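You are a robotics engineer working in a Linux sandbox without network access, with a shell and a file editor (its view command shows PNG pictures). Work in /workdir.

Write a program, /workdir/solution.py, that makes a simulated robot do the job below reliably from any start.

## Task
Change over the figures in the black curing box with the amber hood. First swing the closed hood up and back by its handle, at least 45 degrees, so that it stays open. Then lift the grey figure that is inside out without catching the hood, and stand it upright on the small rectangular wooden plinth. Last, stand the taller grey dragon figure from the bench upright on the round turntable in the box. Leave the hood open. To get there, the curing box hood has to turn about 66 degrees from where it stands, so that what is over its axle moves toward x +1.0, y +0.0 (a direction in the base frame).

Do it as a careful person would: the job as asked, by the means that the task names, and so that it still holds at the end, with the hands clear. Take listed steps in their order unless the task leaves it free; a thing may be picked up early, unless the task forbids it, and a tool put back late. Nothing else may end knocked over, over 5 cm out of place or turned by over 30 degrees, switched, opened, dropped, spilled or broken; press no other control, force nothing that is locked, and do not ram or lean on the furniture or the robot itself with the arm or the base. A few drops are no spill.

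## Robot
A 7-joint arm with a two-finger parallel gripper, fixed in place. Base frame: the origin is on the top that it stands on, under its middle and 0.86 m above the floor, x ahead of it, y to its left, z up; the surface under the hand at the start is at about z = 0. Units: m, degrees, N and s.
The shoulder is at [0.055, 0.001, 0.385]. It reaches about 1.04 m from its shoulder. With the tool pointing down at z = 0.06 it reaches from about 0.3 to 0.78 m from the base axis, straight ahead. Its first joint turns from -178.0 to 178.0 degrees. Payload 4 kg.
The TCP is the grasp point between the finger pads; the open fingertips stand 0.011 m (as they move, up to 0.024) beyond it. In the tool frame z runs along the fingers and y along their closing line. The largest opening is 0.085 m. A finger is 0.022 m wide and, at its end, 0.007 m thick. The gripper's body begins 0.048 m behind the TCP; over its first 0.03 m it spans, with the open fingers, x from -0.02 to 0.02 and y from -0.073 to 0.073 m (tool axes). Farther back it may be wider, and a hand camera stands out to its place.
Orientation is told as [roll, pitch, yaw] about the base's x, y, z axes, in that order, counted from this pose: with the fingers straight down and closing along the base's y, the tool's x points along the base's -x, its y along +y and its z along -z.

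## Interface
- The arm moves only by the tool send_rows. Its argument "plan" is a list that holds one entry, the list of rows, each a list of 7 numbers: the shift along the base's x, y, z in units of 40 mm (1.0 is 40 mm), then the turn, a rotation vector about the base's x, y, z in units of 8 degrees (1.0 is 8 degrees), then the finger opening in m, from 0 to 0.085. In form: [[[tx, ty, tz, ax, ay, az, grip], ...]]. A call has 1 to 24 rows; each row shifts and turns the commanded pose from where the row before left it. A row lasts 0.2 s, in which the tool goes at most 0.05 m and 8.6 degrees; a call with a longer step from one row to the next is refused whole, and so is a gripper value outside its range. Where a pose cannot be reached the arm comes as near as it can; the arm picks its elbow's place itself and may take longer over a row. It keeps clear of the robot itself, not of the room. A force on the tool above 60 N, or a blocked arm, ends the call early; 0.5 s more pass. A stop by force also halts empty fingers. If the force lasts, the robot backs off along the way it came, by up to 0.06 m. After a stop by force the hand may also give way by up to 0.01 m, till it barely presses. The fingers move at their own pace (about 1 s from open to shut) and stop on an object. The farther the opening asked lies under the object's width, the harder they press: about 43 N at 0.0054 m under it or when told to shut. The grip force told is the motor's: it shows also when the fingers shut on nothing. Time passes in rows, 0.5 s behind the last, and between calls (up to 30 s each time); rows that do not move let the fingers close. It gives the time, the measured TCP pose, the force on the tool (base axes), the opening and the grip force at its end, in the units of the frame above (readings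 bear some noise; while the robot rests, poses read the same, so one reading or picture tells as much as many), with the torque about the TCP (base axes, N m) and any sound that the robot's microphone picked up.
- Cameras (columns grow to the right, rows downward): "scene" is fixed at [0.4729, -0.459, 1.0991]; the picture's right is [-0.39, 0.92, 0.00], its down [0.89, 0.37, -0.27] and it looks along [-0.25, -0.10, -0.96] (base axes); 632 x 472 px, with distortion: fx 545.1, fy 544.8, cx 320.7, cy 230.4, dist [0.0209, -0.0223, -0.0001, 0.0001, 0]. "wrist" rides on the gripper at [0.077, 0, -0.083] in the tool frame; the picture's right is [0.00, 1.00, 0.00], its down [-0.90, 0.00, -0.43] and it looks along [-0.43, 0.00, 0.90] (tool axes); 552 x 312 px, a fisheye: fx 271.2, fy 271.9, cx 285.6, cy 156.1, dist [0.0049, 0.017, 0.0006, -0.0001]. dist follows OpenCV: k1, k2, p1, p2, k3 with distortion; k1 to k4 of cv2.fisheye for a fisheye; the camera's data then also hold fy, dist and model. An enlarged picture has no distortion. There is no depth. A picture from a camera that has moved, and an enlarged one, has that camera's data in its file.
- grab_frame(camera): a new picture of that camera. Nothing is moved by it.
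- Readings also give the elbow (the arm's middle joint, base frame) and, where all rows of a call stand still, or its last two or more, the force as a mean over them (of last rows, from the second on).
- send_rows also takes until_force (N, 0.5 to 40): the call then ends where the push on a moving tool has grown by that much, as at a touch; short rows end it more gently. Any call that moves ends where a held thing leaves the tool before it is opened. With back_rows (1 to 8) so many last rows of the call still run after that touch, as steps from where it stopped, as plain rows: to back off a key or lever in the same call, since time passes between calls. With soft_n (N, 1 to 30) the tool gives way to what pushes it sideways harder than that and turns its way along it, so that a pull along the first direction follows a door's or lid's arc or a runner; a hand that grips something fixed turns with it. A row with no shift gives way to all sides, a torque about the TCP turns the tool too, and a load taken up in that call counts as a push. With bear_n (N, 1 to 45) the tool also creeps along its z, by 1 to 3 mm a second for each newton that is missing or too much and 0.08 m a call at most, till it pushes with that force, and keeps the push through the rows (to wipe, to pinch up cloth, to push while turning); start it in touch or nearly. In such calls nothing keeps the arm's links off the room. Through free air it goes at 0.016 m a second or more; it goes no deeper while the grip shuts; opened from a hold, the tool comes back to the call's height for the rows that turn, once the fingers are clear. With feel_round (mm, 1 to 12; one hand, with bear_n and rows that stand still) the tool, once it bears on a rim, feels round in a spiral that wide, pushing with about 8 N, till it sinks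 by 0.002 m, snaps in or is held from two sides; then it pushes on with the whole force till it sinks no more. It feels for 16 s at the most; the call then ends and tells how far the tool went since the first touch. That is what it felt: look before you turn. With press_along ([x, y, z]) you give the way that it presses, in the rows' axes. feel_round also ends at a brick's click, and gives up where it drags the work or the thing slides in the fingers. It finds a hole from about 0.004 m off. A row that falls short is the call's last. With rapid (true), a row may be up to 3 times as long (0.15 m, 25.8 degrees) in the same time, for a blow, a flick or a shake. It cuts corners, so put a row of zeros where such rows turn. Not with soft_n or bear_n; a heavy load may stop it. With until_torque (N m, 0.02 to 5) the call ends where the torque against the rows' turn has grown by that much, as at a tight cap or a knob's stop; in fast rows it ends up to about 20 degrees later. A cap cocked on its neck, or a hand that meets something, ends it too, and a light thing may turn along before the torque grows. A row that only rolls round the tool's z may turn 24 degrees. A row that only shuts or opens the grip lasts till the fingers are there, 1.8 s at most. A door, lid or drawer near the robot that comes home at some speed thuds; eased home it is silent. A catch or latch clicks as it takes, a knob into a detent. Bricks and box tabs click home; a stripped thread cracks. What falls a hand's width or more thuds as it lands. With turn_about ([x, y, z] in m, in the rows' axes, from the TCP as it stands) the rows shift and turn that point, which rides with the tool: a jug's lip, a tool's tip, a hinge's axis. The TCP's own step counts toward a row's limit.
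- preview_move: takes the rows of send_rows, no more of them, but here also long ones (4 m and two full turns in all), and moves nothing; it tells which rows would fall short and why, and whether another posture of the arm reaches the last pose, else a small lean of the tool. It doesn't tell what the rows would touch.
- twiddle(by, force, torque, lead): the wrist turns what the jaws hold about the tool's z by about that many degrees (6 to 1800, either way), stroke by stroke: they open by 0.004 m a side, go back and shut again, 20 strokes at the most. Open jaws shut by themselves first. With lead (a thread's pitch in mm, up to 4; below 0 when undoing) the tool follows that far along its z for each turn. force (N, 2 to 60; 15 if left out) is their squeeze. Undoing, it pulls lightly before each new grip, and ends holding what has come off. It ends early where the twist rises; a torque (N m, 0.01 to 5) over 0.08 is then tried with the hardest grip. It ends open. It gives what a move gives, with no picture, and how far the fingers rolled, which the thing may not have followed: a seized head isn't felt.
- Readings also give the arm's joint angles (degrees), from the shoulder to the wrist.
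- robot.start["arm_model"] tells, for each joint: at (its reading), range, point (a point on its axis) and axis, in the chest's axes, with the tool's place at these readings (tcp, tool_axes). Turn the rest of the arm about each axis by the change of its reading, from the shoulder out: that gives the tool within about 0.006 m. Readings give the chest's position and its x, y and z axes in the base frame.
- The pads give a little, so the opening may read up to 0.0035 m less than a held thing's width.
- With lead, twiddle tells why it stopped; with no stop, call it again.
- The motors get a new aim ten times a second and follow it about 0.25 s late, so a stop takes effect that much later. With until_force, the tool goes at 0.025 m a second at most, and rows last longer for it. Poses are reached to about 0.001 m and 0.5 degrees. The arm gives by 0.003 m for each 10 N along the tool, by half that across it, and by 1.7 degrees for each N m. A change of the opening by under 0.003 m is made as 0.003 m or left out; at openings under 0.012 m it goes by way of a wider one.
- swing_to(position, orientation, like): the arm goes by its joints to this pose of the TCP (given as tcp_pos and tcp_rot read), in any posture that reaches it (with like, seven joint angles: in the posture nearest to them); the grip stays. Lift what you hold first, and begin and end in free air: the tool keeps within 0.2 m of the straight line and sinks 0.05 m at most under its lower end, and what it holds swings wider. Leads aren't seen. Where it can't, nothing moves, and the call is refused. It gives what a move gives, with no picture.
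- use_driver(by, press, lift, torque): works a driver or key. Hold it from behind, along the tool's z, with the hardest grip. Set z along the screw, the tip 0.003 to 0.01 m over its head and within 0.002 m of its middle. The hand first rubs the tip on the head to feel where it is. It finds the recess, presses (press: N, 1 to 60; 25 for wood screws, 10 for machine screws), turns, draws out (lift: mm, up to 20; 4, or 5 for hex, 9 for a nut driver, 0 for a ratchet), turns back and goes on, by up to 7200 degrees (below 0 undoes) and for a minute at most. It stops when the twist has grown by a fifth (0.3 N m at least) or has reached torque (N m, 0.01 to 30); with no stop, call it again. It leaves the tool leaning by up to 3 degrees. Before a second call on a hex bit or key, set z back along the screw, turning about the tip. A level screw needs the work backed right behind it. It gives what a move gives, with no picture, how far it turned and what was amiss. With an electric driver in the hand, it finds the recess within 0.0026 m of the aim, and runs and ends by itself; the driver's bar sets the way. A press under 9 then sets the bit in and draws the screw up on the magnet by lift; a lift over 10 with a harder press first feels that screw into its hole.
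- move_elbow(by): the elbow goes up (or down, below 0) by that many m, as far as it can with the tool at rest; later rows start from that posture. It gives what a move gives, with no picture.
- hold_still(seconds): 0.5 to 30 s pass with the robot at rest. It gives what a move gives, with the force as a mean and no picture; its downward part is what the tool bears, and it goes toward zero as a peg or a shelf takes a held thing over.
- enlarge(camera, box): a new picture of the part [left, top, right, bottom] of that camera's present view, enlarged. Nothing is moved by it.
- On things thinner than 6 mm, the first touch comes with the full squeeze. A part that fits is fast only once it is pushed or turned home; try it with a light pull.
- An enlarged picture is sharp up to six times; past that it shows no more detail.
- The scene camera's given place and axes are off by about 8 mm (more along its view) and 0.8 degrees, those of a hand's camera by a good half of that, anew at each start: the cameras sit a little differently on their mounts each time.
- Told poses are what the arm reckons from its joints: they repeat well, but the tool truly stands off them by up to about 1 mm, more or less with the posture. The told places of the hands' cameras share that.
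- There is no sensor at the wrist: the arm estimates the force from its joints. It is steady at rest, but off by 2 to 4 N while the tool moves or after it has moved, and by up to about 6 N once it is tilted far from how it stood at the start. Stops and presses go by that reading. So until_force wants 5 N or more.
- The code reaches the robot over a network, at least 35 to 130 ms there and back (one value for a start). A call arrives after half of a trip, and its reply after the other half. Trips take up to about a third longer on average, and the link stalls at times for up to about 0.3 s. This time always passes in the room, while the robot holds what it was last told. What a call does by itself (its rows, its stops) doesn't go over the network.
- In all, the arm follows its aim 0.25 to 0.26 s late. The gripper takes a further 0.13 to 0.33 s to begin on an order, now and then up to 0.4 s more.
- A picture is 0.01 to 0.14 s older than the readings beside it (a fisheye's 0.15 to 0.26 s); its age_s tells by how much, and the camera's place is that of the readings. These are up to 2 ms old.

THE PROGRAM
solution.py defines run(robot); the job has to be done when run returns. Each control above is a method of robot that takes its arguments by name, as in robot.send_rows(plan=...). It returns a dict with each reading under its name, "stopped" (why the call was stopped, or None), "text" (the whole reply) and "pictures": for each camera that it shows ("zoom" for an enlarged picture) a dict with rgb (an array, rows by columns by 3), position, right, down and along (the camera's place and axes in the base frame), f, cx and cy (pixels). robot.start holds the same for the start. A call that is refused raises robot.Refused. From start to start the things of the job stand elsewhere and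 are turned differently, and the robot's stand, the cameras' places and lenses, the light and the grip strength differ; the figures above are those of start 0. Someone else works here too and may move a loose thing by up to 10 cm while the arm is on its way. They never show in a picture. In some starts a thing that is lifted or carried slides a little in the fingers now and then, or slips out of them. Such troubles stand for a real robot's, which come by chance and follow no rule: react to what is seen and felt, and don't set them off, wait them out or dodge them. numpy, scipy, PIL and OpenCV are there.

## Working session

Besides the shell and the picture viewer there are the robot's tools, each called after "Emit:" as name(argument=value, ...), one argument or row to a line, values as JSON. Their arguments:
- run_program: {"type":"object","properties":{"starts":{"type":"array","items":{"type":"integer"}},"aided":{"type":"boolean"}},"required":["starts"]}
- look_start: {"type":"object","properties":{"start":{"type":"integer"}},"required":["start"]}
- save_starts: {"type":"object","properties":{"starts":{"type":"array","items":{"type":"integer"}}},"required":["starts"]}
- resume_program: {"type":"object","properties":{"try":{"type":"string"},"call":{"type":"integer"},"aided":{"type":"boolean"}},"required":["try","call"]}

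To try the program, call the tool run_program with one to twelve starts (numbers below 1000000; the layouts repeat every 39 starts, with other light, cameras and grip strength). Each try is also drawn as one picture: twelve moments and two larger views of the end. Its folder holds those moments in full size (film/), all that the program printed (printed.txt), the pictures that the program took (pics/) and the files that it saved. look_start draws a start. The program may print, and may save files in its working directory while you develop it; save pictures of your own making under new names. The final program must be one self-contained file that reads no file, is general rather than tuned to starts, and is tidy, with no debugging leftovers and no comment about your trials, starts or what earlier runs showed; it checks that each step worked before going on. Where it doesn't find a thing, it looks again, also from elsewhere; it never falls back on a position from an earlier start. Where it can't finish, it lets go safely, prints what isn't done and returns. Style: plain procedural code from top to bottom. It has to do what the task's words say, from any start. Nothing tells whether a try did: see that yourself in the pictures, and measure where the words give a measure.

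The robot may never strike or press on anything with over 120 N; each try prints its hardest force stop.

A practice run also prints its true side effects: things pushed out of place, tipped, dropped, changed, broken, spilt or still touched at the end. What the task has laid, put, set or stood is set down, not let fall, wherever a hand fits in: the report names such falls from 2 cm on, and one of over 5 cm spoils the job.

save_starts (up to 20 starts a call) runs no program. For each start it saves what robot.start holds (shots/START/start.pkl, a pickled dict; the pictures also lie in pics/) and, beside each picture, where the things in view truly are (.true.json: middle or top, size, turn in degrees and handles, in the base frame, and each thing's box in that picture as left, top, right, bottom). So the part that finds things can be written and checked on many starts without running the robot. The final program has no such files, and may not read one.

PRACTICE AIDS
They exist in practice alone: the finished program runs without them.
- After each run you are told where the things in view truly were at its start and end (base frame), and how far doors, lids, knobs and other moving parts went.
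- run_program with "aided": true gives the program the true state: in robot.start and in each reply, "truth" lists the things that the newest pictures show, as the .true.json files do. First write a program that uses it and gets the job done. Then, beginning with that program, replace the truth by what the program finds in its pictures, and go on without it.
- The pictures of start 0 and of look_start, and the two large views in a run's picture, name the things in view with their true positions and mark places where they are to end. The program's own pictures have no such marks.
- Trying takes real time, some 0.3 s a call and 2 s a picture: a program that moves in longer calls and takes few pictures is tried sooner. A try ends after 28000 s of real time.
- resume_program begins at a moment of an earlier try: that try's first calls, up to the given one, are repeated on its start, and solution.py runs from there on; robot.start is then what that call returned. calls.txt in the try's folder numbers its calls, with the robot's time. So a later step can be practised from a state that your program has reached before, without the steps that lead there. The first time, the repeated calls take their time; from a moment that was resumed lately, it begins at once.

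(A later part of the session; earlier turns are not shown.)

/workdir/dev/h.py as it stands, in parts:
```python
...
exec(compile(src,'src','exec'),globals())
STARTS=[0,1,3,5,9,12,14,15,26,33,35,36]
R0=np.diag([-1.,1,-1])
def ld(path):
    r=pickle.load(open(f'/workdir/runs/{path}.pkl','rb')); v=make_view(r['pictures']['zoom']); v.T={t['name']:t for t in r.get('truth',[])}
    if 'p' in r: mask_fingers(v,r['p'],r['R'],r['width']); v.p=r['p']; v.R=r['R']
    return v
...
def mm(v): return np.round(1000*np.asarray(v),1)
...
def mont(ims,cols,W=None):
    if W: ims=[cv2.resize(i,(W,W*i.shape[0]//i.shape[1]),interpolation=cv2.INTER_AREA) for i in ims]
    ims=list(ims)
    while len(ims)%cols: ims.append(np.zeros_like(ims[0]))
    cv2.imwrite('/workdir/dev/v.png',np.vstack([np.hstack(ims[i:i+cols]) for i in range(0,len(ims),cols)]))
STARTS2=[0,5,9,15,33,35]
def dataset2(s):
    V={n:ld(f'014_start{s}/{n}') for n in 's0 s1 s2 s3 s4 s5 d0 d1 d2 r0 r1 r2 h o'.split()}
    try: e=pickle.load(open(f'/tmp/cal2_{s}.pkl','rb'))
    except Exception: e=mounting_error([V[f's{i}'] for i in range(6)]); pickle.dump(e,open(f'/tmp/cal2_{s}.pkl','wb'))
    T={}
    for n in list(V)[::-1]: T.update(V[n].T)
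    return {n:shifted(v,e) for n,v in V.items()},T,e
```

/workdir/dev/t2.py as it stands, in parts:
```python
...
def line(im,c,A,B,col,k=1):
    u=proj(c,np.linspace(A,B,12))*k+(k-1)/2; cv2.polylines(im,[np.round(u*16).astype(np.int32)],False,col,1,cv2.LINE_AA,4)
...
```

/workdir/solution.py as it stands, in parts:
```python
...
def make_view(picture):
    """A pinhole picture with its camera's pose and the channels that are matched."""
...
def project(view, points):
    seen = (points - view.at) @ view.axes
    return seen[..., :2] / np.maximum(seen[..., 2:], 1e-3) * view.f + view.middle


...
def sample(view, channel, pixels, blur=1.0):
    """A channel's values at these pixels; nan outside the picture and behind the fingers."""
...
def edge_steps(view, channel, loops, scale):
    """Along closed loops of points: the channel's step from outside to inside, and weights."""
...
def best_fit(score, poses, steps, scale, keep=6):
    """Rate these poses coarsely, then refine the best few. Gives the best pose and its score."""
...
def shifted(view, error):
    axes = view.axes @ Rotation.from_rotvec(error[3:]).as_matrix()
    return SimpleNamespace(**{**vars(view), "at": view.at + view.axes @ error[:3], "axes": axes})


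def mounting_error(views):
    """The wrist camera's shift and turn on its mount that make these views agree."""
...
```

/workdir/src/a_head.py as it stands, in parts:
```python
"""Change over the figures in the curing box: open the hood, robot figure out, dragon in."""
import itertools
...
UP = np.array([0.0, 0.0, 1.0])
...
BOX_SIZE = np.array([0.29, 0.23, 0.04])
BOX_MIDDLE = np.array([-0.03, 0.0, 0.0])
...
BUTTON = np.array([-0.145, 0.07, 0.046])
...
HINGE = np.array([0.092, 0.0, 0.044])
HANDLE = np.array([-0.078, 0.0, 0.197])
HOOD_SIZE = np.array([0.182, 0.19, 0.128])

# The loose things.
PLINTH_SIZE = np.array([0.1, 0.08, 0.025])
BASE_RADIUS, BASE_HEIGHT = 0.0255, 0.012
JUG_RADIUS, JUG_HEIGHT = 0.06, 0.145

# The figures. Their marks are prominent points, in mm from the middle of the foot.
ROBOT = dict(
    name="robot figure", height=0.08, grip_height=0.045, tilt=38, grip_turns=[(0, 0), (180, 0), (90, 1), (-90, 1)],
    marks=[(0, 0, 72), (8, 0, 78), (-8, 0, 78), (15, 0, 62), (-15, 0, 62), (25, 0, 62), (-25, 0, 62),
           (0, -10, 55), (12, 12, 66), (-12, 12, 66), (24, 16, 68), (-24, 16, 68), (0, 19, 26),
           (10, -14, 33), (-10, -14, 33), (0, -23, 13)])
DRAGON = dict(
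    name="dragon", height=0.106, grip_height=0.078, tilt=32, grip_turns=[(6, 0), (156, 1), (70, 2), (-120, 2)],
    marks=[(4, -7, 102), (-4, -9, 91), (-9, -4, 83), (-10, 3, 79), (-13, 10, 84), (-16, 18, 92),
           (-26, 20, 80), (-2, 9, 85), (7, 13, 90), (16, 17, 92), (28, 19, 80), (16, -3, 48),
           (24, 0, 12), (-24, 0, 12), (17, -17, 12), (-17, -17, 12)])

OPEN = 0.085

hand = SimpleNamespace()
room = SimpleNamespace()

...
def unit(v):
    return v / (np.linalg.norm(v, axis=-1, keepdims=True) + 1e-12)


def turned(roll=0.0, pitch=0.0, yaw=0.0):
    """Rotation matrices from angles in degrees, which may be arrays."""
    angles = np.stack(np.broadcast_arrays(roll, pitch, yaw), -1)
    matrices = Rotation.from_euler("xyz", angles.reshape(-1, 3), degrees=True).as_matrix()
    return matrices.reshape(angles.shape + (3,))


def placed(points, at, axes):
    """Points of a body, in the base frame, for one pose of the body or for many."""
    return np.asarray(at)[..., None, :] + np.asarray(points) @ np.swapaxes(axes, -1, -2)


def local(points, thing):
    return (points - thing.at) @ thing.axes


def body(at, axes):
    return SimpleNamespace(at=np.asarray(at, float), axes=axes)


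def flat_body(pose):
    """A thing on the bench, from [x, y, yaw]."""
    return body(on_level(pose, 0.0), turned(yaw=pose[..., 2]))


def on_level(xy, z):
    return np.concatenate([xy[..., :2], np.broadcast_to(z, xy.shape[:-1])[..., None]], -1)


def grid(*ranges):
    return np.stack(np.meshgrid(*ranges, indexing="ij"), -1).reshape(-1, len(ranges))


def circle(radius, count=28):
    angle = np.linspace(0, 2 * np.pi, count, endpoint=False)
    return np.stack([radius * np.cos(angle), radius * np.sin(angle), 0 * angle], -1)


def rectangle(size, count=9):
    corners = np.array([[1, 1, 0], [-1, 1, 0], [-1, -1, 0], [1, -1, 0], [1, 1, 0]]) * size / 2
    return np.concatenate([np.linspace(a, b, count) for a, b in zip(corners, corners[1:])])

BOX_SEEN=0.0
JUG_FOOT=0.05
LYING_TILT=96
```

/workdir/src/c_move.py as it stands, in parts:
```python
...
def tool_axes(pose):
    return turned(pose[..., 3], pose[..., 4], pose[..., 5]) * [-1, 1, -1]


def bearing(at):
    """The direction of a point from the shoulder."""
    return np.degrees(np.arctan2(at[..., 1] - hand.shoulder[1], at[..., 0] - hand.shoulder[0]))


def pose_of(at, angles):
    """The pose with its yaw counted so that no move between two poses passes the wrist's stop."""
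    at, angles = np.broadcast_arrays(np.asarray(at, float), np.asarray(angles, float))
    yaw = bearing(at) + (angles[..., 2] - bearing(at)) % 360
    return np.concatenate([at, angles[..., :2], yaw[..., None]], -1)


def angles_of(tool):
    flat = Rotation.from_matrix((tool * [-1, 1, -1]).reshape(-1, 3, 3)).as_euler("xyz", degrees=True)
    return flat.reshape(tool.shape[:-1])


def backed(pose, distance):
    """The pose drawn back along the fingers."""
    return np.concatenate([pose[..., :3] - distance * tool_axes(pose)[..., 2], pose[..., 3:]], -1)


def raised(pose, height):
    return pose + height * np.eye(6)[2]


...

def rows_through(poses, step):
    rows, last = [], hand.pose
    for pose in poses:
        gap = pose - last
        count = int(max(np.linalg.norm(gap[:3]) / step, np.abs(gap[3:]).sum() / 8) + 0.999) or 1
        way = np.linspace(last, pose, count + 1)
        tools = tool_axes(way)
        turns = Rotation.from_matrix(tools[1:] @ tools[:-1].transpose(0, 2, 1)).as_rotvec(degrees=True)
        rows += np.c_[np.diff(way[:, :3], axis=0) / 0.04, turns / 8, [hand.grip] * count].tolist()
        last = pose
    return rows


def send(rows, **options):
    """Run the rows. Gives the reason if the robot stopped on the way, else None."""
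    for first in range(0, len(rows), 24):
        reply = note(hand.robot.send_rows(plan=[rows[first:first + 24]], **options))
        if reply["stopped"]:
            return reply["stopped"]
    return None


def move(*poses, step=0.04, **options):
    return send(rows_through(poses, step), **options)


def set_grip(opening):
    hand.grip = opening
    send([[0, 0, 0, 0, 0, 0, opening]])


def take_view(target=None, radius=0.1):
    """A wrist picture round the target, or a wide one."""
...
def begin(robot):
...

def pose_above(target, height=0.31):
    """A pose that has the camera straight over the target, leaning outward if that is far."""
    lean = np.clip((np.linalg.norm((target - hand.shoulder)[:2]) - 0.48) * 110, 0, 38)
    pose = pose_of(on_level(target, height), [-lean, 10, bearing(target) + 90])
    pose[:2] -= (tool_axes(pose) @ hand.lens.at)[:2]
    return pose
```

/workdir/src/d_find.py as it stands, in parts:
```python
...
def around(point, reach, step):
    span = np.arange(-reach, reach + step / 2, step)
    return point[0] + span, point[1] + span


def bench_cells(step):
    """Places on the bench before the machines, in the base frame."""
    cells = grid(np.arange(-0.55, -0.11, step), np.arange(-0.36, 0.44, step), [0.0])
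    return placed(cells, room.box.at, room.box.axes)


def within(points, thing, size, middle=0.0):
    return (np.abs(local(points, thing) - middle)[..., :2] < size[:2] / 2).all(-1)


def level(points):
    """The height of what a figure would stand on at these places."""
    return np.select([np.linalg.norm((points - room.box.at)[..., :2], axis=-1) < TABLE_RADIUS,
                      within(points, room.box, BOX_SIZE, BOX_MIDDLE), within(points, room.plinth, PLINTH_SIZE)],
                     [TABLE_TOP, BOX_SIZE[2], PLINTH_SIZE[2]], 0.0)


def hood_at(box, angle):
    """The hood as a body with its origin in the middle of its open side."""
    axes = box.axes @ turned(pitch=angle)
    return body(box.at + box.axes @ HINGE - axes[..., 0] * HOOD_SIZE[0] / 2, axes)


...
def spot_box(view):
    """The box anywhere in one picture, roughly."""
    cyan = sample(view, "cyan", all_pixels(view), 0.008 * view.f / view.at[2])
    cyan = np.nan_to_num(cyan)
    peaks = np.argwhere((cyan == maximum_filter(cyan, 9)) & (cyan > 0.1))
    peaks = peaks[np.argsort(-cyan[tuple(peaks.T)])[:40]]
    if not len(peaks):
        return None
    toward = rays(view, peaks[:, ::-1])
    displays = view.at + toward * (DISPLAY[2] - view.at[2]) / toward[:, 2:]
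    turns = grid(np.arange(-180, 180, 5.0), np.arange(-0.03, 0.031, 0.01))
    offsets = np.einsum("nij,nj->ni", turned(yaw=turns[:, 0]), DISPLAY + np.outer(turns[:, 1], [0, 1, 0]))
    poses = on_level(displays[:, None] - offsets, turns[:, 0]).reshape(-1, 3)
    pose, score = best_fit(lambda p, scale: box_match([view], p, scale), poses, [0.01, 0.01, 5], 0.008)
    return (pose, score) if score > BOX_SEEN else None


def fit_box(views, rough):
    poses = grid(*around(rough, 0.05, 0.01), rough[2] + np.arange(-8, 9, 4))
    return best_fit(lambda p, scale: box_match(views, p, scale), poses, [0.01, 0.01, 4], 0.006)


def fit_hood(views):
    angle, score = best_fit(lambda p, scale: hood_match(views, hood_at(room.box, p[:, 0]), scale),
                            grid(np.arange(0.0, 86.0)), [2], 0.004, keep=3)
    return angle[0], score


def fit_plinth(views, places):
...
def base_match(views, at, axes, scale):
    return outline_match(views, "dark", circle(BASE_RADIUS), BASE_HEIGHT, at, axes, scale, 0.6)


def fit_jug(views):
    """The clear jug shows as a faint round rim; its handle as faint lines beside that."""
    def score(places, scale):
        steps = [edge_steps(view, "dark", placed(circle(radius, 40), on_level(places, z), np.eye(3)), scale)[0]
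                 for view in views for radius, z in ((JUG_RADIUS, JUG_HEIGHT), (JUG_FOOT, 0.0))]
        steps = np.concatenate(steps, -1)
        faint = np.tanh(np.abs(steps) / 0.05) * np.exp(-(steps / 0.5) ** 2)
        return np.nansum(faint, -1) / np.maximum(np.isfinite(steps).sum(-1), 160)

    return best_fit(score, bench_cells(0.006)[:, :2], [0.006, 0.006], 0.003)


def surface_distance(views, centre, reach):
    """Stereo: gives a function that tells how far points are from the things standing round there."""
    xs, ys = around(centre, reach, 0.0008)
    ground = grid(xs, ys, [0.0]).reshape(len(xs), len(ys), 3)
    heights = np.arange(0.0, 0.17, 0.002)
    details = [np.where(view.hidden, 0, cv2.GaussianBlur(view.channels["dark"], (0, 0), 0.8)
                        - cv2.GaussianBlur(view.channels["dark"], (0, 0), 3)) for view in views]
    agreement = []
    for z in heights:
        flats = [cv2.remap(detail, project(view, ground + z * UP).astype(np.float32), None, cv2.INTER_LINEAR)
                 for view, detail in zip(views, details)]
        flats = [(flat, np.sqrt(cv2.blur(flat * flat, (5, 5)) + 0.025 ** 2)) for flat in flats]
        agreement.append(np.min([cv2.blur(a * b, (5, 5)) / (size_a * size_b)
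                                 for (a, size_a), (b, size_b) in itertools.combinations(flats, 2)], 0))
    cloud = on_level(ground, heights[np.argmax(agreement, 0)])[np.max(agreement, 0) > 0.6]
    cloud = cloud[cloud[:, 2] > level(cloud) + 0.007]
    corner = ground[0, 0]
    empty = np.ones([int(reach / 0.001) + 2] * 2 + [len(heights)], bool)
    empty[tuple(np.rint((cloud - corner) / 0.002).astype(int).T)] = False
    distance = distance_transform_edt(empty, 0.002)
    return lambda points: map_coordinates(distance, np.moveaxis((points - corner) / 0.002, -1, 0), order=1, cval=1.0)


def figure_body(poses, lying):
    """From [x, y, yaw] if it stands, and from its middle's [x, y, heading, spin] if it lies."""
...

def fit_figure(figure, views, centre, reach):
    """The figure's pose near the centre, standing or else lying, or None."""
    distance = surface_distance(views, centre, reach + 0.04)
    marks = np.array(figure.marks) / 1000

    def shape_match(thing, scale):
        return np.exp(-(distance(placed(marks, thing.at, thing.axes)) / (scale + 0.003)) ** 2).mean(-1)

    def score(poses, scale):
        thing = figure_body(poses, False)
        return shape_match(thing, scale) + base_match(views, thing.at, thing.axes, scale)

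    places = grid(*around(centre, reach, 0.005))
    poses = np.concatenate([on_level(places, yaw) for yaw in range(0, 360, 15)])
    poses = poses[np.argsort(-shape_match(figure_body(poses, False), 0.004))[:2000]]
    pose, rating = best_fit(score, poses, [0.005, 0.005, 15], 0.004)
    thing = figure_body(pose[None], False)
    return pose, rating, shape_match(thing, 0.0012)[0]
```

```bash
cd /workdir; python3 - <<'E'
s=open('src/a_head.py').read()
s=s.replace("BOX_SEEN=0.0\nJUG_FOOT=0.05\nLYING_TILT=96\n","")
s=s.replace("JUG_RADIUS, JUG_HEIGHT = 0.06, 0.145\n","JUG_FOOT, JUG_RADIUS, JUG_HEIGHT, JUG_HANDLE = 0.05, 0.06, 0.145, 0.083\nCLUTTER_HEIGHT = 0.048\n")
s=s.replace("HOOD_SIZE = np.array([0.182, 0.19, 0.128])\n",'''HOOD_SIZE = np.array([0.182, 0.19, 0.128])
LAMP_POST = np.array([0.065, -0.07, 0.155])
HOOD_SWING, HOOD_OPEN = 73, 63

# Space left to the machines beside the box, in its frame: x from, y from, y to, height.
MACHINES = [(-0.11, 0.165, 0.7, 0.114), (-0.02, 0.165, 0.7, 0.2), (-0.085, -0.7, -0.13, 0.1),
            (-0.2, -0.7, -0.34, 0.32), (-0.35, 0.46, 0.7, 0.15), (-0.07, 0.42, 0.7, 0.32)]

# Poses of the hand, in the box's frame, that show the bench and the box.
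BENCH_LOOKS = [(-0.265, 0.24, 0.4, 0, 0, -40), (-0.385, 0.24, 0.38, 0, 0, 0), (-0.385, 0, 0.36, -20, 0, 0),
               (-0.245, -0.02, 0.32, -20, 15, 0)]
BOX_LOOKS = [(-0.285, 0.06, 0.32, 0, 0, 80), (-0.195, 0.05, 0.3, 0, -25, 0)]
HOOD_LOOK = (-0.15, 0.1, 0.31, 0, -25, -15)
REST = (-0.3, 0.15, 0.33, 0, 0, 0)
''')
s=s.replace("OPEN = 0.085\n",'''LYING_TILT = 96

# Balls that cover one half of the open hand: x, y, z and radius in mm, in the tool's frame.
HALF_HAND = np.array([
    (0, 47, 3, 9), (0, 51, -20, 14), (0, 55, -45, 19), (0, 50, -70, 22), (0, 18, -70, 23), (-33, 5, -88, 22),
    (97, 8, -101, 25), (72, 5, -100, 23), (63, 24, -150, 27), (0, 2, -110, 45), (0, 2, -160, 46),
    (0, 2, -220, 48), (0, 2, -300, 58)]) / 1000
HAND = np.concatenate([HALF_HAND, HALF_HAND * [1, -1, 1, 1]])
OPEN, WRIST_BACK, TRAVEL_HEIGHT, STAND_OFF = 0.085, 0.31, 0.3, 0.07
CARRY_GAP = 0.014
CELL = np.array([0.006, 0.006, 0.004])
CORNER = np.array([-0.75, -0.51, 0.0])
''')
s=s.replace("room = SimpleNamespace()","room = SimpleNamespace()")
open('src/a_head.py','w').write(s)

s=open('src/d_find.py').read()
s=s.replace("score > BOX_SEEN","score > 0.5")
a=s.index("def fit_jug"); b=s.index("def surface_distance")
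s=s[:a]+'''def faint_lines(views, loops, scale):
    steps = np.concatenate([edge_steps(view, "dark", loop, scale)[0] for view in views for loop in loops], -1)
    faint = np.tanh(np.abs(steps) / 0.05) * np.exp(-(steps / 0.5) ** 2)
    return np.nansum(faint, -1) / np.maximum(np.isfinite(steps).sum(-1), steps.shape[-1] / 3)


def fit_jug(views):
    """The clear jug shows only as faint lines: its rim, its foot and its handle."""
    def score(places, scale):
        return faint_lines(views, [on_level(places, z)[:, None] + circle(radius, 40)
                                   for radius, z in ((JUG_RADIUS, JUG_HEIGHT), (JUG_FOOT, 0.0))], scale)

    place, rating = best_fit(score, bench_cells(0.007)[:, :2], [0.007, 0.007], 0.003)
    jugs = flat_body(on_level(np.tile(place, (72, 1)), np.arange(0, 360, 5)))
    handle = rectangle(np.array([0.034, 0.016, 0])) + [JUG_HANDLE, 0, JUG_HEIGHT - 0.02]
    best = faint_lines(views, [placed(handle, jugs.at, jugs.axes)], 0.002).argmax()
    return body(jugs.at[best], jugs.axes[best]), rating


def map_cells():
    """The map's cells in the box's frame, and the same in the base frame."""
    xs, ys = CORNER[0] + CELL[0] * np.arange(170), CORNER[1] + CELL[1] * np.arange(190)
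    cells = grid(xs, ys, [0.0]).reshape(len(xs), len(ys), 3)
    return cells, placed(cells, room.box.at, room.box.axes)


def find_clutter(views):
    """The map's cells that show as bare bench in none of the views."""
    cells, ground = map_cells()
    bare = np.zeros(cells.shape[:2], bool)
    for view in views:
        plain = True
        for channel, limit in (("dark", 0.5), ("warm", 0.22), ("purple", 0.12)):
            usual = np.nanmedian(sample(view, channel, project(view, bench_cells(0.02))))
            plain = plain & (np.abs(sample(view, channel, project(view, ground + 0.02 * UP)) - usual) < limit)
        bare |= plain
    return ~bare & (cells[..., 0] < -0.11) & ~within(ground, room.box, BOX_SIZE + 0.02, BOX_MIDDLE)


'''+s[b:]
a=s.index("def fit_figure")
s=s[:a]+'''def fit_figure(figure, views, centre, reach):
    """The figure near the centre, standing or else lying, or None."""
    distance = surface_distance(views, centre, reach + 0.04)
    marks = np.array(figure.marks) / 1000

    def shape_match(thing, scale):
        return np.exp(-(distance(placed(marks, thing.at, thing.axes)) / (scale + 0.003)) ** 2).mean(-1)

    for lying, steps in ((False, [0.005, 0.005, 15]), (True, [0.008, 0.008, 15, 30])):
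        def score(poses, scale):
            thing = figure_body(poses, lying)
            return shape_match(thing, scale) + base_match(views, thing.at, thing.axes, scale)

        poses = grid(*around(centre, reach, steps[0]), *[np.arange(0, 360, step) for step in steps[2:]])
        poses = poses[np.argsort(-shape_match(figure_body(poses, lying), steps[0]))[:6000]]
        pose, rating = best_fit(score, poses, steps, steps[0] * 0.7)
        thing = figure_body(pose, lying)
        shape = shape_match(thing, 0.0012)
        log("fit", figure.name, lying, pose.round(3), round(rating, 2), round(shape, 2))
        if shape > (0.35 if lying else 0.5) and rating > 0.65:
            return thing
    return None


def fit_held(view, figure):
    """The held figure as its base shows in this view, or None if that is not clear."""
    grip = figure.at + figure.axes[:, 2] * figure.grip_height

    def moved(changes):
        axes = turned(changes[..., 3], changes[..., 4]) @ figure.axes
        foot = figure.at + changes[..., :3]
        return body(foot, axes), np.linalg.norm(foot + axes[..., 2] * figure.grip_height - grip, axis=-1)

    def score(changes, scale):
        thing, slide = moved(changes)
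        return (base_match([view], thing.at, thing.axes, scale)
                - 0.1 * (slide / 0.02) ** 2 - 0.001 * np.linalg.norm(changes[:, 3:], axis=1))

    leans = np.arange(-36, 37, 12)
    changes = grid(*around([0, 0], 0.048, 0.004), np.arange(-0.012, 0.013, 0.006), leans, leans)
    change, rating = best_fit(score, changes[moved(changes)[1] < 0.018], [0.004, 0.004, 0.006, 12, 12], 0.003, keep=4)
    log("held", (change * [1000, 1000, 1000, 1, 1]).round(), round(rating, 2))
    return moved(change)[0] if rating > 0.45 else None

'''
open('src/d_find.py','w').write(s)
E
cat > src/e_plan.py <<'E'

# ---------------------------------------------------------------- planning

def tilt_of(thing):
    return np.degrees(np.arccos(np.clip(thing.axes[..., 2, 2], -1, 1)))


def spine(figure):
    return figure.at + np.outer([0.1, 0.45, 0.8], figure.axes[:, 2]) * figure.height


def map_room(moving):
    """Map the floor to carry over, and how far each place is from all but the moving figure."""
    cells, ground = map_cells()
    x, y = cells[..., 0], cells[..., 1]

    def disc(middle, radius, height):
        return height * (np.linalg.norm((ground - middle)[..., :2], axis=-1) < radius)

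    known = within(ground, room.plinth, PLINTH_SIZE + 0.03)
    for point in np.concatenate([spine(figure) for figure in room.figures]):
        known |= disc(point, 0.042, True)
    button, post = placed([BUTTON, LAMP_POST], room.box.at, room.box.axes)
    room.clutter &= ~known
    low = np.max([level(ground), CLUTTER_HEIGHT * room.clutter, disc(button, 0.014, BUTTON[2])], 0)
    tall = [disc(post, 0.012, LAMP_POST[2])]
    tall += [height * ((x > front) & (y > right) & (y < left)) for front, right, left, height in MACHINES]
    tall += [disc(point, 0.033, point[2] + 0.025) for figure in room.figures if figure is not moving
             for point in spine(figure)]
    if room.jug is not None:
        tall += [disc(room.jug.at, JUG_RADIUS + 0.003, JUG_HEIGHT),
                 disc(room.jug.at + JUG_HANDLE * room.jug.axes[:, 0], 0.02, JUG_HEIGHT)]
    heights = CELL[2] * np.arange(80)
    solid = heights <= np.max([low, *tall], 0)[..., None] + 0.001
    near = (x > -0.1) & (np.abs(y) < 0.12)
    inside = local(ground[near][:, None] + np.outer(heights, UP), hood_at(room.box, room.hood_angle))
    solid[near] |= (np.abs(inside - HOOD_SIZE[2] / 2 * UP) < HOOD_SIZE / 2 + 0.002).all(-1)
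    room.distance = distance_transform_edt(~solid, CELL)
    room.floor = maximum_filter(low, footprint=np.hypot(*np.mgrid[-7:8, -7:8]) < 7.1)


def on_map(table, points, order):
    index = np.moveaxis((local(points, room.box) - CORNER) / CELL, -1, 0)
    return map_coordinates(table, index[:table.ndim], order=order, mode="nearest")


def crowding(centres, radii):
    """0 where all the balls have room, and 1 for each one that just touches something."""
    gaps = on_map(room.distance, centres, 1) - radii
    return (np.clip(1 - gaps / 0.02, 0, 2) ** 3).sum(-1)


def strain(poses):
    """0 for poses that the arm takes with ease, and over 1 near its limits."""
    span = np.linalg.norm(backed(poses, WRIST_BACK)[..., :3] - hand.shoulder, axis=-1)
    twist = np.abs(poses[..., 5] - bearing(poses) - 180)
    excess = [(span - 0.68) / 0.025, (0.35 - span) / 0.04, (twist - 158) / 10]
    return (np.maximum(excess, 0) ** 2).sum(0)


def way_in(poses):
    """From above, down to the stand-off, then along the fingers to the pose."""
    return [raised(backed(poses, STAND_OFF), 0.06), backed(poses, STAND_OFF), backed(poses, STAND_OFF / 2), poses]


def stance_cost(poses):
    way = np.array(way_in(poses))
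    return (crowding(placed(HAND[:, :3], way[..., :3], tool_axes(way)), HAND[:, 3]) + strain(way)).max(0)


def in_tool(figure, pose):
    tool = tool_axes(pose)
    return body((figure.at - pose[:3]) @ tool, tool.T @ figure.axes)


def set_down_poses(held, pose, spots):
    """Poses that stand the held figure on one of the spots, with their costs, best first."""
    axis = tool_axes(pose) @ held.axes[:, 2]
    tilt = np.degrees(np.arccos(axis[2].clip(-1, 1)))
    choices = grid(np.arange(len(spots)), np.arange(0, 360, 5 if len(spots) == 1 else 15) + pose[5],
                   np.unique(np.minimum([0, 8, 16, 26], tilt)))
    spot, yaw, lean = spots[choices[:, 0].astype(int)], choices[:, 1], choices[:, 2]
    righting = Rotation.from_rotvec(np.outer(tilt - lean, unit(np.cross(axis, UP))), degrees=True).as_matrix()
    angles = on_level(angles_of(righting @ tool_axes(pose)), yaw)
    foot = on_level(spot, level(spot) + BASE_RADIUS * np.sin(np.radians(lean)))
    poses = pose_of(foot - tool_axes(np.c_[foot, angles]) @ held.at, angles)
    cost = (stance_cost(poses) + (lean / 16) ** 2 + 0.003 * np.abs(poses - pose)[:, 3:].sum(1)
            + 2 * np.linalg.norm(poses[:, :2] - pose[:2], axis=1))
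    order = np.argsort(cost)
    return poses[order], cost[order]


def free_spots():
    spots = bench_cells(0.05)
    clear = (on_map(room.floor, spots[:, None] + circle(0.03, 8), 0).max(1) == 0)
    return spots[clear & (on_map(room.distance, spots + 0.08 * UP, 1) > 0.07)]


def grasp_poses(figure, spots):
    """Poses to take the figure in, with their costs, best first."""
    grip = figure.at + figure.grip_height * figure.axes[:, 2]
    if tilt_of(figure) < 45:
        yaw, lean = grid(np.arange(0, 360, 4), figure.tilt + np.arange(-14, 15, 7)).T
        facing = np.degrees(np.arctan2(figure.axes[1, 0], figure.axes[0, 0]))
        cost = np.min([np.minimum((((facing - yaw - turn + 180) % 360 - 180) / 22) ** 2, 3) + 0.6 * rank
                       for turn, rank in figure.grip_turns], 0) + ((lean - figure.tilt) / 16) ** 2
    else:
        heading = np.degrees(np.arctan2(figure.axes[1, 2], figure.axes[0, 2]))
        yaw, lean = grid([heading, heading + 180], np.arange(-50, 51, 10)).T
        grip[2] = figure.at[2] - BASE_RADIUS + 0.025
        cost = (lean / 60) ** 2
    poses = backed(pose_of(grip, np.c_[0 * yaw, -lean, yaw]), 0.005)
    cost = cost + stance_cost(poses)
    best = np.argsort(cost)[:20]
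    cost = cost[best] + [set_down_poses(in_tool(figure, pose), pose, spots)[1][0] for pose in poses[best]]
    return poses[best][np.argsort(cost)], np.sort(cost)


def carry_way(figure, held, ends):
    """The cheapest way to just over one of the end poses: on to a place with room, turn there, then on.

    The figure keeps as low as the things under it and beside the hand allow.
    """
    rim = placed(circle(BASE_RADIUS, 8), held.at, held.axes)
    core = held.at + np.outer([0.45, 0.8], held.axes[:, 2]) * figure.height
    balls = np.concatenate([HAND, np.c_[rim + 0.006 * held.axes[:, 2], [0.0] * 8], np.c_[core, [0.026] * 2]])
    start, ends = (np.concatenate([p[..., :3] + tool_axes(p) @ held.at, p[..., 3:]], -1) for p in (hand.pose, ends))
    turning = np.concatenate([bench_cells(0.075), [start[:3]], ends[:1, :3]])
    nodes = np.tile(start, (len(turning), len(ends), 4, 1))
    nodes[:, :, 2:] = ends[:, None]
    nodes[:, :, 1:3, :3] = turning[:, None, None]
    way = np.concatenate([np.linspace(nodes[:, :, k], nodes[:, :, k + 1], 16, axis=2) for k in range(3)], 2)
    way = way.reshape(-1, 48, 6)
    tools = tool_axes(way)
    floor = on_map(room.floor, way[..., :3], 0)
    lowest = np.minimum(placed(rim, 0 * UP, tools)[..., 2].min(-1), placed(core, 0 * UP, tools)[..., 2].min(-1) - 0.026)
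    way[..., :3] = on_level(way[..., :2] - (tools @ held.at)[..., :2], floor + CARRY_GAP - lowest)
    lifts = np.array([0, 0.012, 0.03, 0.05, 0.075, 0.11, 0.15])
    centres = placed(balls[:, :3], way[..., :3], tools)
    costs = np.stack([0.25 * crowding(centres + lift * UP, balls[:, 3]) + lift for lift in lifts], -1)
    way[..., 2] += lifts[costs.argmin(-1)]
    lengths = (np.linalg.norm(np.gradient(way[..., :3], axis=1), axis=-1)
               + 0.001 * np.abs(np.gradient(way[..., 3:], axis=1)).sum(-1))
    total = ((0.05 + costs.min(-1) + 0.5 * floor + 0.1 * strain(way)) * lengths).sum(1)
    best = total.argmin()
    way = way[best]
    apart = np.linalg.norm(way[:, None, :2] - way[:, :2], axis=-1) + 0.001 * np.abs(way[:, None, 3:] - way[:, 3:]).sum(-1)
    way[:, 2] = (way[:, 2] - 3 * np.maximum(apart - 0.012, 0)).max(1)
    log("way", round(total[best], 3), turning[best // len(ends)].round(2), way[-1].round(3), "top", way[:, 2].max().round(3), "worst", costs[best].min(-1).max().round(2))
    progress = np.cumsum(lengths[best])
    kept = np.diff((progress[-1] - progress) // 0.016, append=-1) != 0
    return np.concatenate([[np.r_[hand.pose[:2], way[0, 2], hand.pose[3:]]], way[kept]])

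E
cat > src/f_job.py <<'E'

# ---------------------------------------------------------------- the job

def box_pose(pose):
    return pose_of(room.box.at + room.box.axes @ pose[:3], np.add(pose[3:], room.box_yaw * UP))


def is_at(pose, slack=0.005):
    gap = np.abs(hand.pose - pose)
    return gap[:3].max() < slack and gap[3:].max() < 4


def high(pose):
    return raised(pose, max(0.0, TRAVEL_HEIGHT - pose[2]))


def travel_way(pose):
    """Up, across and down. Wide turns are made upright over the middle of the bench."""
    way = [high(hand.pose), high(pose), pose]
    if abs(pose[5] - hand.pose[5]) > 100:
        way[1:1] = [np.r_[box_pose(REST)[:5], yaw] for yaw in (hand.pose[5], pose[5])]
    return way


def travel(pose):
    for _ in range(2):
        if not move(*travel_way(pose)):
            return
    raise RuntimeError("the arm's way is blocked")


def in_reach(poses):
    poses = np.array([hand.pose, *poses])
    poses = poses[np.unique(np.linspace(0, len(poses) - 1, 25).round().astype(int))]
    return "every row is in reach" in hand.robot.preview_move(plan=[rows_along(poses)])["text"]


def look_from(poses):
    views = []
    for pose in poses:
        travel(box_pose(pose))
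        views.append(take_view())
    return views


def set_box(pose):
    room.box, room.box_yaw = flat_body(pose), pose[2]


def rough_box():
    """Look for the box with the scene camera, then with the wrist camera from round the robot."""
    rows, columns = hand.robot.start["pictures"]["scene"]["rgb"].shape[:2]
    for swing in (0, -35, -35, 35, 35, 35, 35):
        if swing:
            toward = bearing(hand.pose) + swing
            move(pose_of(turned(yaw=toward) @ [0.42, 0, 0.5], [0, -10, toward + 15]))
        scene = make_view(hand.robot.enlarge(camera="scene", box=[0, 0, columns, rows])["pictures"]["zoom"])
        found = spot_box(scene) or spot_box(take_view())
        if found:
            return found[0]
    raise RuntimeError("the curing box was not found")


def find_box():
    """Place the box exactly, and learn from the same views how the wrist camera sits."""
    for _ in range(2):
        rough = rough_box()
        set_box(rough)
        hand.lens.error = np.zeros(6)
        views = look_from(BENCH_LOOKS + BOX_LOOKS)
        hand.lens.error = mounting_error(views)
        pose, rating = fit_box([shifted(view, hand.lens.error) for view in views], rough)
        log("box", pose.round(3), round(rating, 2), (hand.lens.error * 1000).round())
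        if rating > 0.6:
            return set_box(pose)
    raise RuntimeError("the curing box was not seen clearly")


def hood_is_open():
    for poses in ([HOOD_LOOK], [BOX_LOOKS[-1], BENCH_LOOKS[-1], HOOD_LOOK]):
        room.hood_angle, rating = fit_hood(look_from(poses))
        log("hood", round(room.hood_angle, 1), round(rating, 2))
        if rating > 0.45:
            return room.hood_angle > HOOD_OPEN
    raise RuntimeError("the hood was not seen clearly")


def handle_pose(angle):
    """The hand comes from the side, so that one attitude serves the whole swing."""
    tool = room.box.axes @ turned(pitch=-22) @ turned(roll=-41) @ turned(yaw=90) * [-1, 1, -1]
    bar = room.box.at + room.box.axes @ (HINGE + turned(pitch=angle) @ (HANDLE - HINGE))
    return backed(pose_of(bar, angles_of(tool)), 0.015)


def open_hood():
    for _ in range(4):
        if hood_is_open():
            return
        angle = room.hood_angle if room.hood_angle > 3 else 0.0
        grasp = handle_pose(angle)
        hand.grip = 0.028
        travel(backed(grasp, 0.075))
        move(grasp, step=0.01, until_force=8)
        if is_at(grasp):
            set_grip(0.0)
            if 0.003 < hand.width < 0.012:
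                move(*[handle_pose(a) for a in np.linspace(angle, HOOD_SWING, 25)[1:]])
            set_grip(0.018)
        move(backed(hand.pose, 0.06), step=0.015)
        move(box_pose((-0.065, 0.1, 0.32, 0, 0, 0)) * [1, 1, 1, 0, 0, 0] + grasp * [0, 0, 0, 1, 1, 1])
        set_grip(OPEN)
    if not hood_is_open():
        raise RuntimeError("the hood would not open")


def survey_bench():
    """Find the plinth, the jug and the small things in the way, and give the views."""
    views = []
    for poses in (BENCH_LOOKS, BOX_LOOKS + [np.add(pose, [0.04, -0.04, -0.03, 0, 0, 15]) for pose in BENCH_LOOKS]):
        views += look_from(poses)
        room.plinth, rating = fit_plinth(views, bench_cells(0.012))
        log("plinth", room.plinth.at.round(3), round(rating, 2))
        if rating > 0.52:
            jug, rating = fit_jug(views)
            log("jug", jug.at.round(3), jug.axes[:2, 0].round(1), round(rating, 2))
            room.jug = jug if rating > 0.5 else None
            room.clutter = find_clutter(views)
            return views
    raise RuntimeError("the plinth was not found")


def look_down(place):
    """Three close views from above, for stereo. Over the box they keep before the raised hood."""
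    place = on_level(place, level(place))
    under_hood = within(place, room.box, BOX_SIZE, BOX_MIDDLE) * np.clip(local(place, room.box)[0] + 0.06, 0, 0.1)
    views = []
    for offset in circle(0.033, 3):
        travel(pose_above(place - under_hood * room.box.axes[:, 0]) + np.r_[offset, 0, 0, 0])
        views.append(take_view(place + 0.03 * UP, 0.14))
    return views


def find_figure(figure):
    """Look where the figure is expected, then ever farther from there."""
    expected = spine(figure)[1]
    places = placed(grid([-0.42, -0.28, -0.14, 0.0], np.arange(-0.28, 0.4, 0.14), [0.0]), room.box.at, room.box.axes)
    places = places[(local(places, room.box)[:, 0] < -0.1) | within(places, room.box, BOX_SIZE, BOX_MIDDLE)]
    for place in [expected, *places[np.argsort(np.linalg.norm(places - expected, axis=1))]]:
        found = fit_figure(figure, look_down(place), place, 0.075)
        if found and np.linalg.norm((found.at - place)[:2]) > 0.06:
            place = found.at + 0.04 * found.axes[:, 2]
            found = fit_figure(figure, look_down(place), place, 0.05)
        if found:
            figure.at, figure.axes = found.at, found.axes
            return
    raise RuntimeError(f"the {figure.name} was not found")


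def first_guess(views):
    """Where the bench's views show a round black base."""
    def score(places, scale):
        return base_match(views, on_level(places, 0.0), np.eye(3), scale)

    return on_level(best_fit(score, bench_cells(0.006)[:, :2], [0.006, 0.006], 0.004)[0], 0.0)


def has_moved(figure):
    """A last look from the stand-off. Only a light ground shows the black base well enough."""
    if level(figure.at) >= BOX_SIZE[2]:
        return False
    view = take_view(figure.at, 0.08)
    feet = on_level(grid(*around(figure.at, 0.006, 0.002)), figure.at[2])
    rating = base_match([view], feet, figure.axes, 0.002).max()
    log("last look", round(rating, 2))
    return rating < 0.3 and tilt_of(figure) < 45


def is_holding():
    return hand.grip == 0 and hand.width > 0.004 and hand.squeeze > 5


def let_go():
    set_grip(OPEN)
    move(backed(hand.pose, STAND_OFF), step=0.015)


def pick_up(figure, spots):
    """Grip the figure and lift it a little. Says whether it is held."""
    poses, costs = grasp_poses(figure, spots)
    fresh = [k for k, pose in enumerate(poses) if costs[k] < 25 and not any(
        np.abs((pose - failed) * [1000, 1000, 1000, 1, 1, 1]).max() < 10 for failed in figure.failed)]
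    grasp = next((poses[k] for k in fresh if in_reach(travel_way(way_in(poses[k])[0]) + way_in(poses[k]))), None)
    if grasp is None:
        raise RuntimeError(f"there is no room to take the {figure.name}")
    log("grasp", grasp.round(3), costs[:2].round(2), costs[[np.array_equal(p, grasp) for p in poses]].round(2))
    travel(way_in(grasp)[0])
    if move(backed(grasp, STAND_OFF), step=0.02) or has_moved(figure):
        return False
    figure.failed.append(grasp)
    move(grasp, step=0.008, until_force=7)
    if is_at(grasp):
        set_grip(0.0)
        log("closed", hand.width, hand.squeeze)
        if is_holding():
            return True
    let_go()
    return False


def touch_down(height):
    """Lower the hand until what it holds bears on something, which is expected at this height."""
    for _ in range(2):
        move(raised(hand.pose, height - hand.pose[2] - 0.06), step=0.0025, until_force=6)
        log("touch", round(1000 * (hand.pose[2] - height)), hand.width)
        if hand.pose[2] < height + 0.005 or not is_holding():
            break


def carry(figure, spots):
    """Carry the gripped figure to one of the spots, looking at it on the way, and set it down."""
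    held = in_tool(figure, hand.pose)
    move(raised(hand.pose, CARRY_GAP), step=0.007)
    for stops_left in range(7, -1, -1):
        view = take_view()
        tool = tool_axes(hand.pose)
        figure.at, figure.axes = hand.pose[:3] + tool @ held.at, tool @ held.axes
        log("at", hand.pose.round(3), hand.width, round(hand.squeeze))
        if not is_holding():
            return let_go()
        if not within(figure.at, room.box, BOX_SIZE + 0.04, BOX_MIDDLE):
            seen = fit_held(view, figure)
            if seen:
                figure.at, figure.axes = seen.at, seen.axes
                held = in_tool(figure, hand.pose)
            if spots is None and figure is room.figures[0]:
                follow_plinth(view, figure)
        ends = set_down_poses(held, hand.pose, goal_of(figure) if spots is None else spots)[0]
        gaps = np.abs(ends[:8] - hand.pose)
        there = (gaps[:, :2].max(1) < 0.006) & (gaps[:, 3:].max(1) < 9)
        if there.any() or not stops_left:
            break
        ways = (carry_way(figure, held, ends[k:k + 3]) for k in range(0, 24, 3))
        way = next((way for way in ways if in_reach(way)), None)
        if way is None:
            break
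        gone = np.cumsum(np.linalg.norm(np.diff(way[:, :2], axis=0, prepend=way[:1, :2]), axis=1))
        stopped = move(*way[gone <= (gone[-1] if gone[-1] < 0.22 else min(0.6 * gone[-1], 0.25))], step=0.03)
        if stopped: log("STOP", stopped[:60])
    touch_down(ends[there.argmax(), 2] if there.any() else hand.pose[2] - figure.at[2] + level(figure.at))
    figure.failed.clear()
    let_go()


def follow_plinth(view, figure):
    plinth, rating = fit_plinth([view], grid(*around(room.plinth.at, 0.11, 0.012), [0.0]))
    log("plinth now", (1000 * (plinth.at - room.plinth.at)).round(), round(rating, 2))
    if rating > 0.55 and np.linalg.norm(plinth.at - room.plinth.at) > 0.008:
        room.plinth = plinth
        map_room(figure)


def goal_of(figure):
    return np.array([room.plinth.at if figure is room.figures[0] else room.box.at])


def is_placed(figure):
    return tilt_of(figure) < 10 and np.linalg.norm((figure.at - goal_of(figure)[0])[:2]) < 0.016


def put_in_place(figure):
    """Move the figure until a look shows it upright in its place. If it has fallen, stand it up first."""
    for tries_left in range(7, -1, -1):
        find_figure(figure)
        if is_placed(figure):
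            return
        if tries_left:
            map_room(figure)
            spots = free_spots() if tilt_of(figure) > 45 else None
            if pick_up(figure, goal_of(figure) if spots is None else spots):
                carry(figure, spots)
            survey_bench()
    raise RuntimeError(f"the {figure.name} could not be set in its place")


def run(robot):
    begin(robot)
    to_do = ["open the hood", "stand the robot figure on the plinth", "stand the dragon on the turntable"]
    try:
        find_box()
        open_hood()
        to_do.pop(0)
        views = survey_bench()
        robot_figure = SimpleNamespace(**ROBOT, at=room.box.at, axes=np.eye(3), failed=[])
        dragon = SimpleNamespace(**DRAGON, at=first_guess(views), axes=np.eye(3), failed=[])
        room.figures = [robot_figure, dragon]
        find_figure(dragon)
        for figure in room.figures:
            put_in_place(figure)
            to_do.pop(0)
        travel(box_pose(REST))
    except (RuntimeError, robot.Refused) as problem:
        print(f"Stopped, since {problem}. Not done: {'; '.join(to_do)}.")
E
python3 - <<'E'
s=open('/workdir/src/c_move.py').read()
a=s.index("def rows_through"); b=s.index("def send(")
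s=s[:a]+'''def rows_along(poses):
    """One row from each pose to the next."""
    tools = tool_axes(poses)
    turns = Rotation.from_matrix(tools[1:] @ tools[:-1].transpose(0, 2, 1)).as_rotvec(degrees=True)
    return np.c_[np.diff(poses[:, :3], axis=0) / 0.04, turns / 8, [hand.grip] * len(turns)].tolist()


'''+s[b:]
s=s.replace('''    return send(rows_through(poses, step), **options)
''','''    way = [hand.pose]
    for pose in poses:
        gap = pose - way[-1]
        count = int(max(np.linalg.norm(gap[:3]) / step, np.abs(gap[3:]).sum() / 8) + 0.99)
        way += list(np.linspace(way[-1], pose, count + 1)[1:])
    return send(rows_along(np.array(way)), **options) if len(way) > 1 else None
''')
s=s.replace('''    lean = np.clip((np.linalg.norm((target - hand.shoulder)[:2]) - 0.48) * 110, 0, 38)
    pose = pose_of(on_level(target, height), [-lean, 10, bearing(target) + 90])
''','''    span = min(np.linalg.norm((target - hand.shoulder)[:2]), 0.8)
    over = on_level(hand.shoulder + turned(yaw=bearing(target))[:, 0] * span, TRAVEL_HEIGHT + 0.01)
    pose = pose_of(over, [-max(0, span - 0.48) * 115, 10, bearing(target) + 90])
''').replace("def pose_above(target, height=0.31):","def pose_above(target):")
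open('/workdir/src/c_move.py','w').write(s)
E
cat > dev/dbg.py <<'E'

# ---- dev only
import pickle, time as _time
_L=[]
def log(*a):
    _L.append(' '.join(str(x.tolist() if isinstance(x,np.ndarray) else x) for x in a)); open('log.txt','w').write('\n'.join(_L)+'\n')
def truth(r): return {t['name']:t for t in r.get('truth',[])}
def _wrap(robot):
    class W:
        start=robot.start; Refused=robot.Refused; n=0; name=None; last=None; t=0; calls=0
        def __getattr__(s,k): s.calls+=1; return getattr(robot,k)
        def send_rows(s,**k):
            s.calls+=1; r=robot.send_rows(**k); s.t=r['t']; s.q=r['joint angles']; s.elbow=r['elbow']
            if r['stopped'] and 'as was asked' not in r['stopped']: log('  !stop',s.calls,r['stopped'][:90],r['tcp_pos'],r['force'])
            if r['elbow'][2]<0.55: log('  !elbow',r['elbow'],r['joint angles'])
            return r
        def preview_move(s,**k):
            s.calls+=1; r=robot.preview_move(**k)
            if 'every row is in reach' not in r['text']: log('  !preview',r['text'][:200].replace('\n',' '))
            return r
        def enlarge(s,**k):
            s.calls+=1; r=robot.enlarge(**k); s.last=r
            if k['camera']=='wrist': r['p']=hand.pose[:3].copy(); r['R']=tool_axes(hand.pose); r['width']=hand.width; r['err']=hand.lens.error
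            s.n+=1; pickle.dump(r,open(f'{s.name or "z%03d"%s.n}.pkl','wb')); s.name=None
            T=truth(r); log(f'    z{s.n:03d} call {s.calls} t {s.t}',*[f"{n[4]} {T[n]['centre']} yaw {T[n]['yaw']} tilt {T[n]['tilt']} foot {T[n]['foot_top_z'][0]}" for n in ('raw robot casting','raw dragon casting') if n in T and hand.grip==0])
            return r
    return W()
_run=run
def run(robot):
    np.set_printoptions(suppress=True); _run(_wrap(robot)); log('end',hand.robot.t)
E
cat > dev/mk.sh <<'E'
#!/bin/sh
cd /workdir; cat src/[a-z]_*.py dev/dbg.py "$@" > solution.py; python3 -m pyflakes solution.py 2>/dev/null; python3 -c "import ast;ast.parse(open('solution.py').read())"; wc -l solution.py
E
chmod +x dev/mk.sh; dev/mk.sh
cd dev; sed -i 's/^STARTS=\[0,1/log=lambda *a:None\nSTARTS=[0,1/' h.py; cat > t11.py <<'E'
from h import *
import h
ims=[]
for s in STARTS2:
    V,T,e=dataset2(s); S=[V[f's{i}'] for i in range(4)]; y0=T['curing box hood']['pivot'][1]
    set_box(np.array([0.465,y0,0])); room.hood_angle=71.5; hand.shoulder=np.array([0.055,0,0.385]); hand.grip=0
    t=time.time(); room.plinth,q=fit_plinth(S,bench_cells(0.012)); room.jug,qj=fit_jug(S); room.clutter=find_clutter(S); c0=room.clutter.copy(); g=first_guess(S); t1=time.time()-t
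    def fig(F,n): d=T[n]; return SimpleNamespace(**F,at=np.r_[d['centre'][:2],d['foot_top_z'][0]],axes=turned(yaw=d['yaw']),failed=[])
    room.figures=[fig(ROBOT,'raw robot casting'),fig(DRAGON,'raw dragon casting')]
    print(s,'pl',round(q,2),'jug',room.jug.axes[:2,0].round(1),round(qj,2),'guess',mm(g-room.figures[1].at),round(t1,1))
    for F in room.figures:
        t=time.time(); map_room(F); t1=time.time(); P,C=grasp_poses(F,goal_of(F)); t2=time.time(); hand.pose=P[0]; held=in_tool(F,P[0]); E,CE=set_down_poses(held,P[0],goal_of(F)); hand.pose=raised(P[0],CARRY_GAP); way=carry_way(F,held,E[:3]); t3=time.time()
        foot=way[:,:3]+tool_axes(way)@held.at
        print('   ',F.name[:3],'grasp',P[0,4:].round(),'rel',round((np.degrees(np.arctan2(F.axes[1,0],F.axes[0,0]))-P[0,5]+180)%360-180),C[0].round(2),'end',way[-1,4:].round(),CE[0].round(2),'z',(foot[:,2]*1000).round().astype(int).tolist(),np.round([t1-t,t2-t1,t3-t2],1))
        top=(room.distance==0).sum(2); im=cv2.applyColorMap(np.uint8(np.clip(top*5,0,255)),cv2.COLORMAP_TURBO); im[c0&~room.clutter]//=2; im=cv2.resize(im,None,fx=2,fy=2,interpolation=0)
        px=lambda p:tuple(np.int32(((local(p,room.box)-CORNER)/CELL*2)[[1,0]]+1).tolist())
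        for f,w in zip(foot,way): cv2.circle(im,px(f),2,(255,255,255),-1); cv2.line(im,px(f),px(w[:3]+tool_axes(w)@[0.1,0,-0.1]),(200,200,200),1)
        ims.append(im); F.at=on_level(goal_of(F)[0],level(goal_of(F)[0]))
mont(ims,4)
E
python3 t11.py
```

```text
1050 solution.py
0 pl 0.79 jug [0.5 0.9] 0.8 guess [1.7 0.9 0. ] 1.5
    rob grasp [-38. -20.] rel -176 0.94 end [-38. -20.] 0.91 z [62, 62, 62, 62, 62, 62, 54, 54, 54, 54, 14, 14, 14, 14, 39, 39, 39, 39] [0.3 0.1 0.3]
    dra grasp [-25. 108.] rel 18 2.29 end [-25. -27.] 1.21 z [26, 26, 26, 14, 14, 14, 14, 14, 14, 14, 14, 14, 14, 14, 14, 14, 14, 14, 14, 14, 14, 30, 54, 62, 62, 62, 62, 60, 60, 54, 62, 62, 62, 62, 62] [0.2 0.1 0.3]
5 pl 0.8 jug [0.3 0.9] 0.8 guess [-1.3 -1.4  0. ] 1.3
    rob grasp [-38.  -4.] rel -88 1.42 end [-38. -19.] 0.81 z [62, 62, 62, 62, 62, 62, 62, 54, 54, 54, 54, 54, 14, 14, 39, 39, 39, 39] [0.2 0.1 0.2]
    dra grasp [-32. 256.] rel 109 4.65 end [-32.  -9.] 1.49 z [14, 14, 39, 80, 115, 149, 115, 55, 39, 14, 14, 14, 14, 14, 14, 14, 14, 14, 14, 26, 44, 44, 26, 14, 14, 14, 14, 14, 14, 14, 14, 14, 14, 14, 38, 62, 62, 62, 62, 62, 60, 60, 54, 62, 62, 62, 62, 62] [0.2 0.1 0.3]
9 pl 0.68 jug [0.3 0.9] 0.8 guess [2.8 0.7 0. ] 1.3
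    rob grasp [-38. -12.] rel 12 1.37 end [-38. -12.] 0.99 z [62, 62, 62, 62, 62, 62, 66, 54, 54, 66, 84, 84, 89, 60, 14, 14, 14, 14, 14, 21, 26, 26, 26, 39, 39, 39, 39, 39, 39, 39] [0.2 0.1 0.2]
    dra grasp [-32.  -4.] rel 158 1.14 end [-32. -19.] 0.53 z [54, 54, 54, 54, 62, 62, 62, 62, 62, 60, 60, 60, 62, 62, 62, 62, 62, 62] [0.2 0.1 0.2]
15 pl 0.84 jug [0.4 0.9] 0.78 guess [0.5 0.5 0. ] 1.2
    rob grasp [-38. -32.] rel -92 1.14 end [-38. -32.] 0.53 z [62, 62, 62, 62, 62, 62, 62, 62, 54, 54, 54, 54, 62, 62, 54, 39, 39] [0.2 0.1 0.2]
    dra grasp [-18. 148.] rel 8 2.48 end [-18. -17.] 1.29 z [14, 14, 14, 14, 14, 14, 14, 14, 14, 14, 14, 14, 14, 14, 14, 14, 14, 14, 14, 14, 14, 14, 38, 62, 62, 62, 62, 62, 60, 60, 54, 62, 62, 62, 62, 62] [0.2 0.1 0.2]
33 pl 0.86 jug [0.3 0.9] 0.78 guess [-0.4 -1.8  0. ] 1.2
    rob grasp [-38.   8.] rel -157 2.16 end [-38.   8.] 0.79 z [62, 62, 62, 62, 62, 62, 60, 60, 60, 54, 14, 14, 14, 39, 39, 39, 39] [0.2 0.1 0.2]
    dra grasp [-39. -60.] rel 142 1.97 end [-39. -35.] 0.76 z [14, 14, 14, 14, 14, 14, 14, 14, 14, 33, 54, 54, 54, 54, 54, 54, 54, 54, 62, 62, 62, 62, 62, 62] [0.2 0.1 0.2]
35 pl 0.87 jug [0.3 1. ] 0.8 guess [-0.3  0.7  0. ] 1.3
    rob grasp [-38. -24.] rel 1 0.79 end [-38. -34.] 0.79 z [62, 62, 62, 62, 62, 62, 62, 54, 54, 54, 54, 54, 62, 62, 62, 62, 62, 39, 39] [0.3 0.1 0.3]
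    dra grasp [-32.  56.] rel 8 1.29 end [-32.  -4.] 1.28 z [62, 62, 60, 21, 14, 14, 14, 14, 14, 14, 14, 14, 14, 14, 14, 14, 14, 14, 14, 14, 14, 14, 17, 54, 54, 62, 60, 60, 60, 62, 62, 62, 62, 62] [0.2 0.1 0.3]
```

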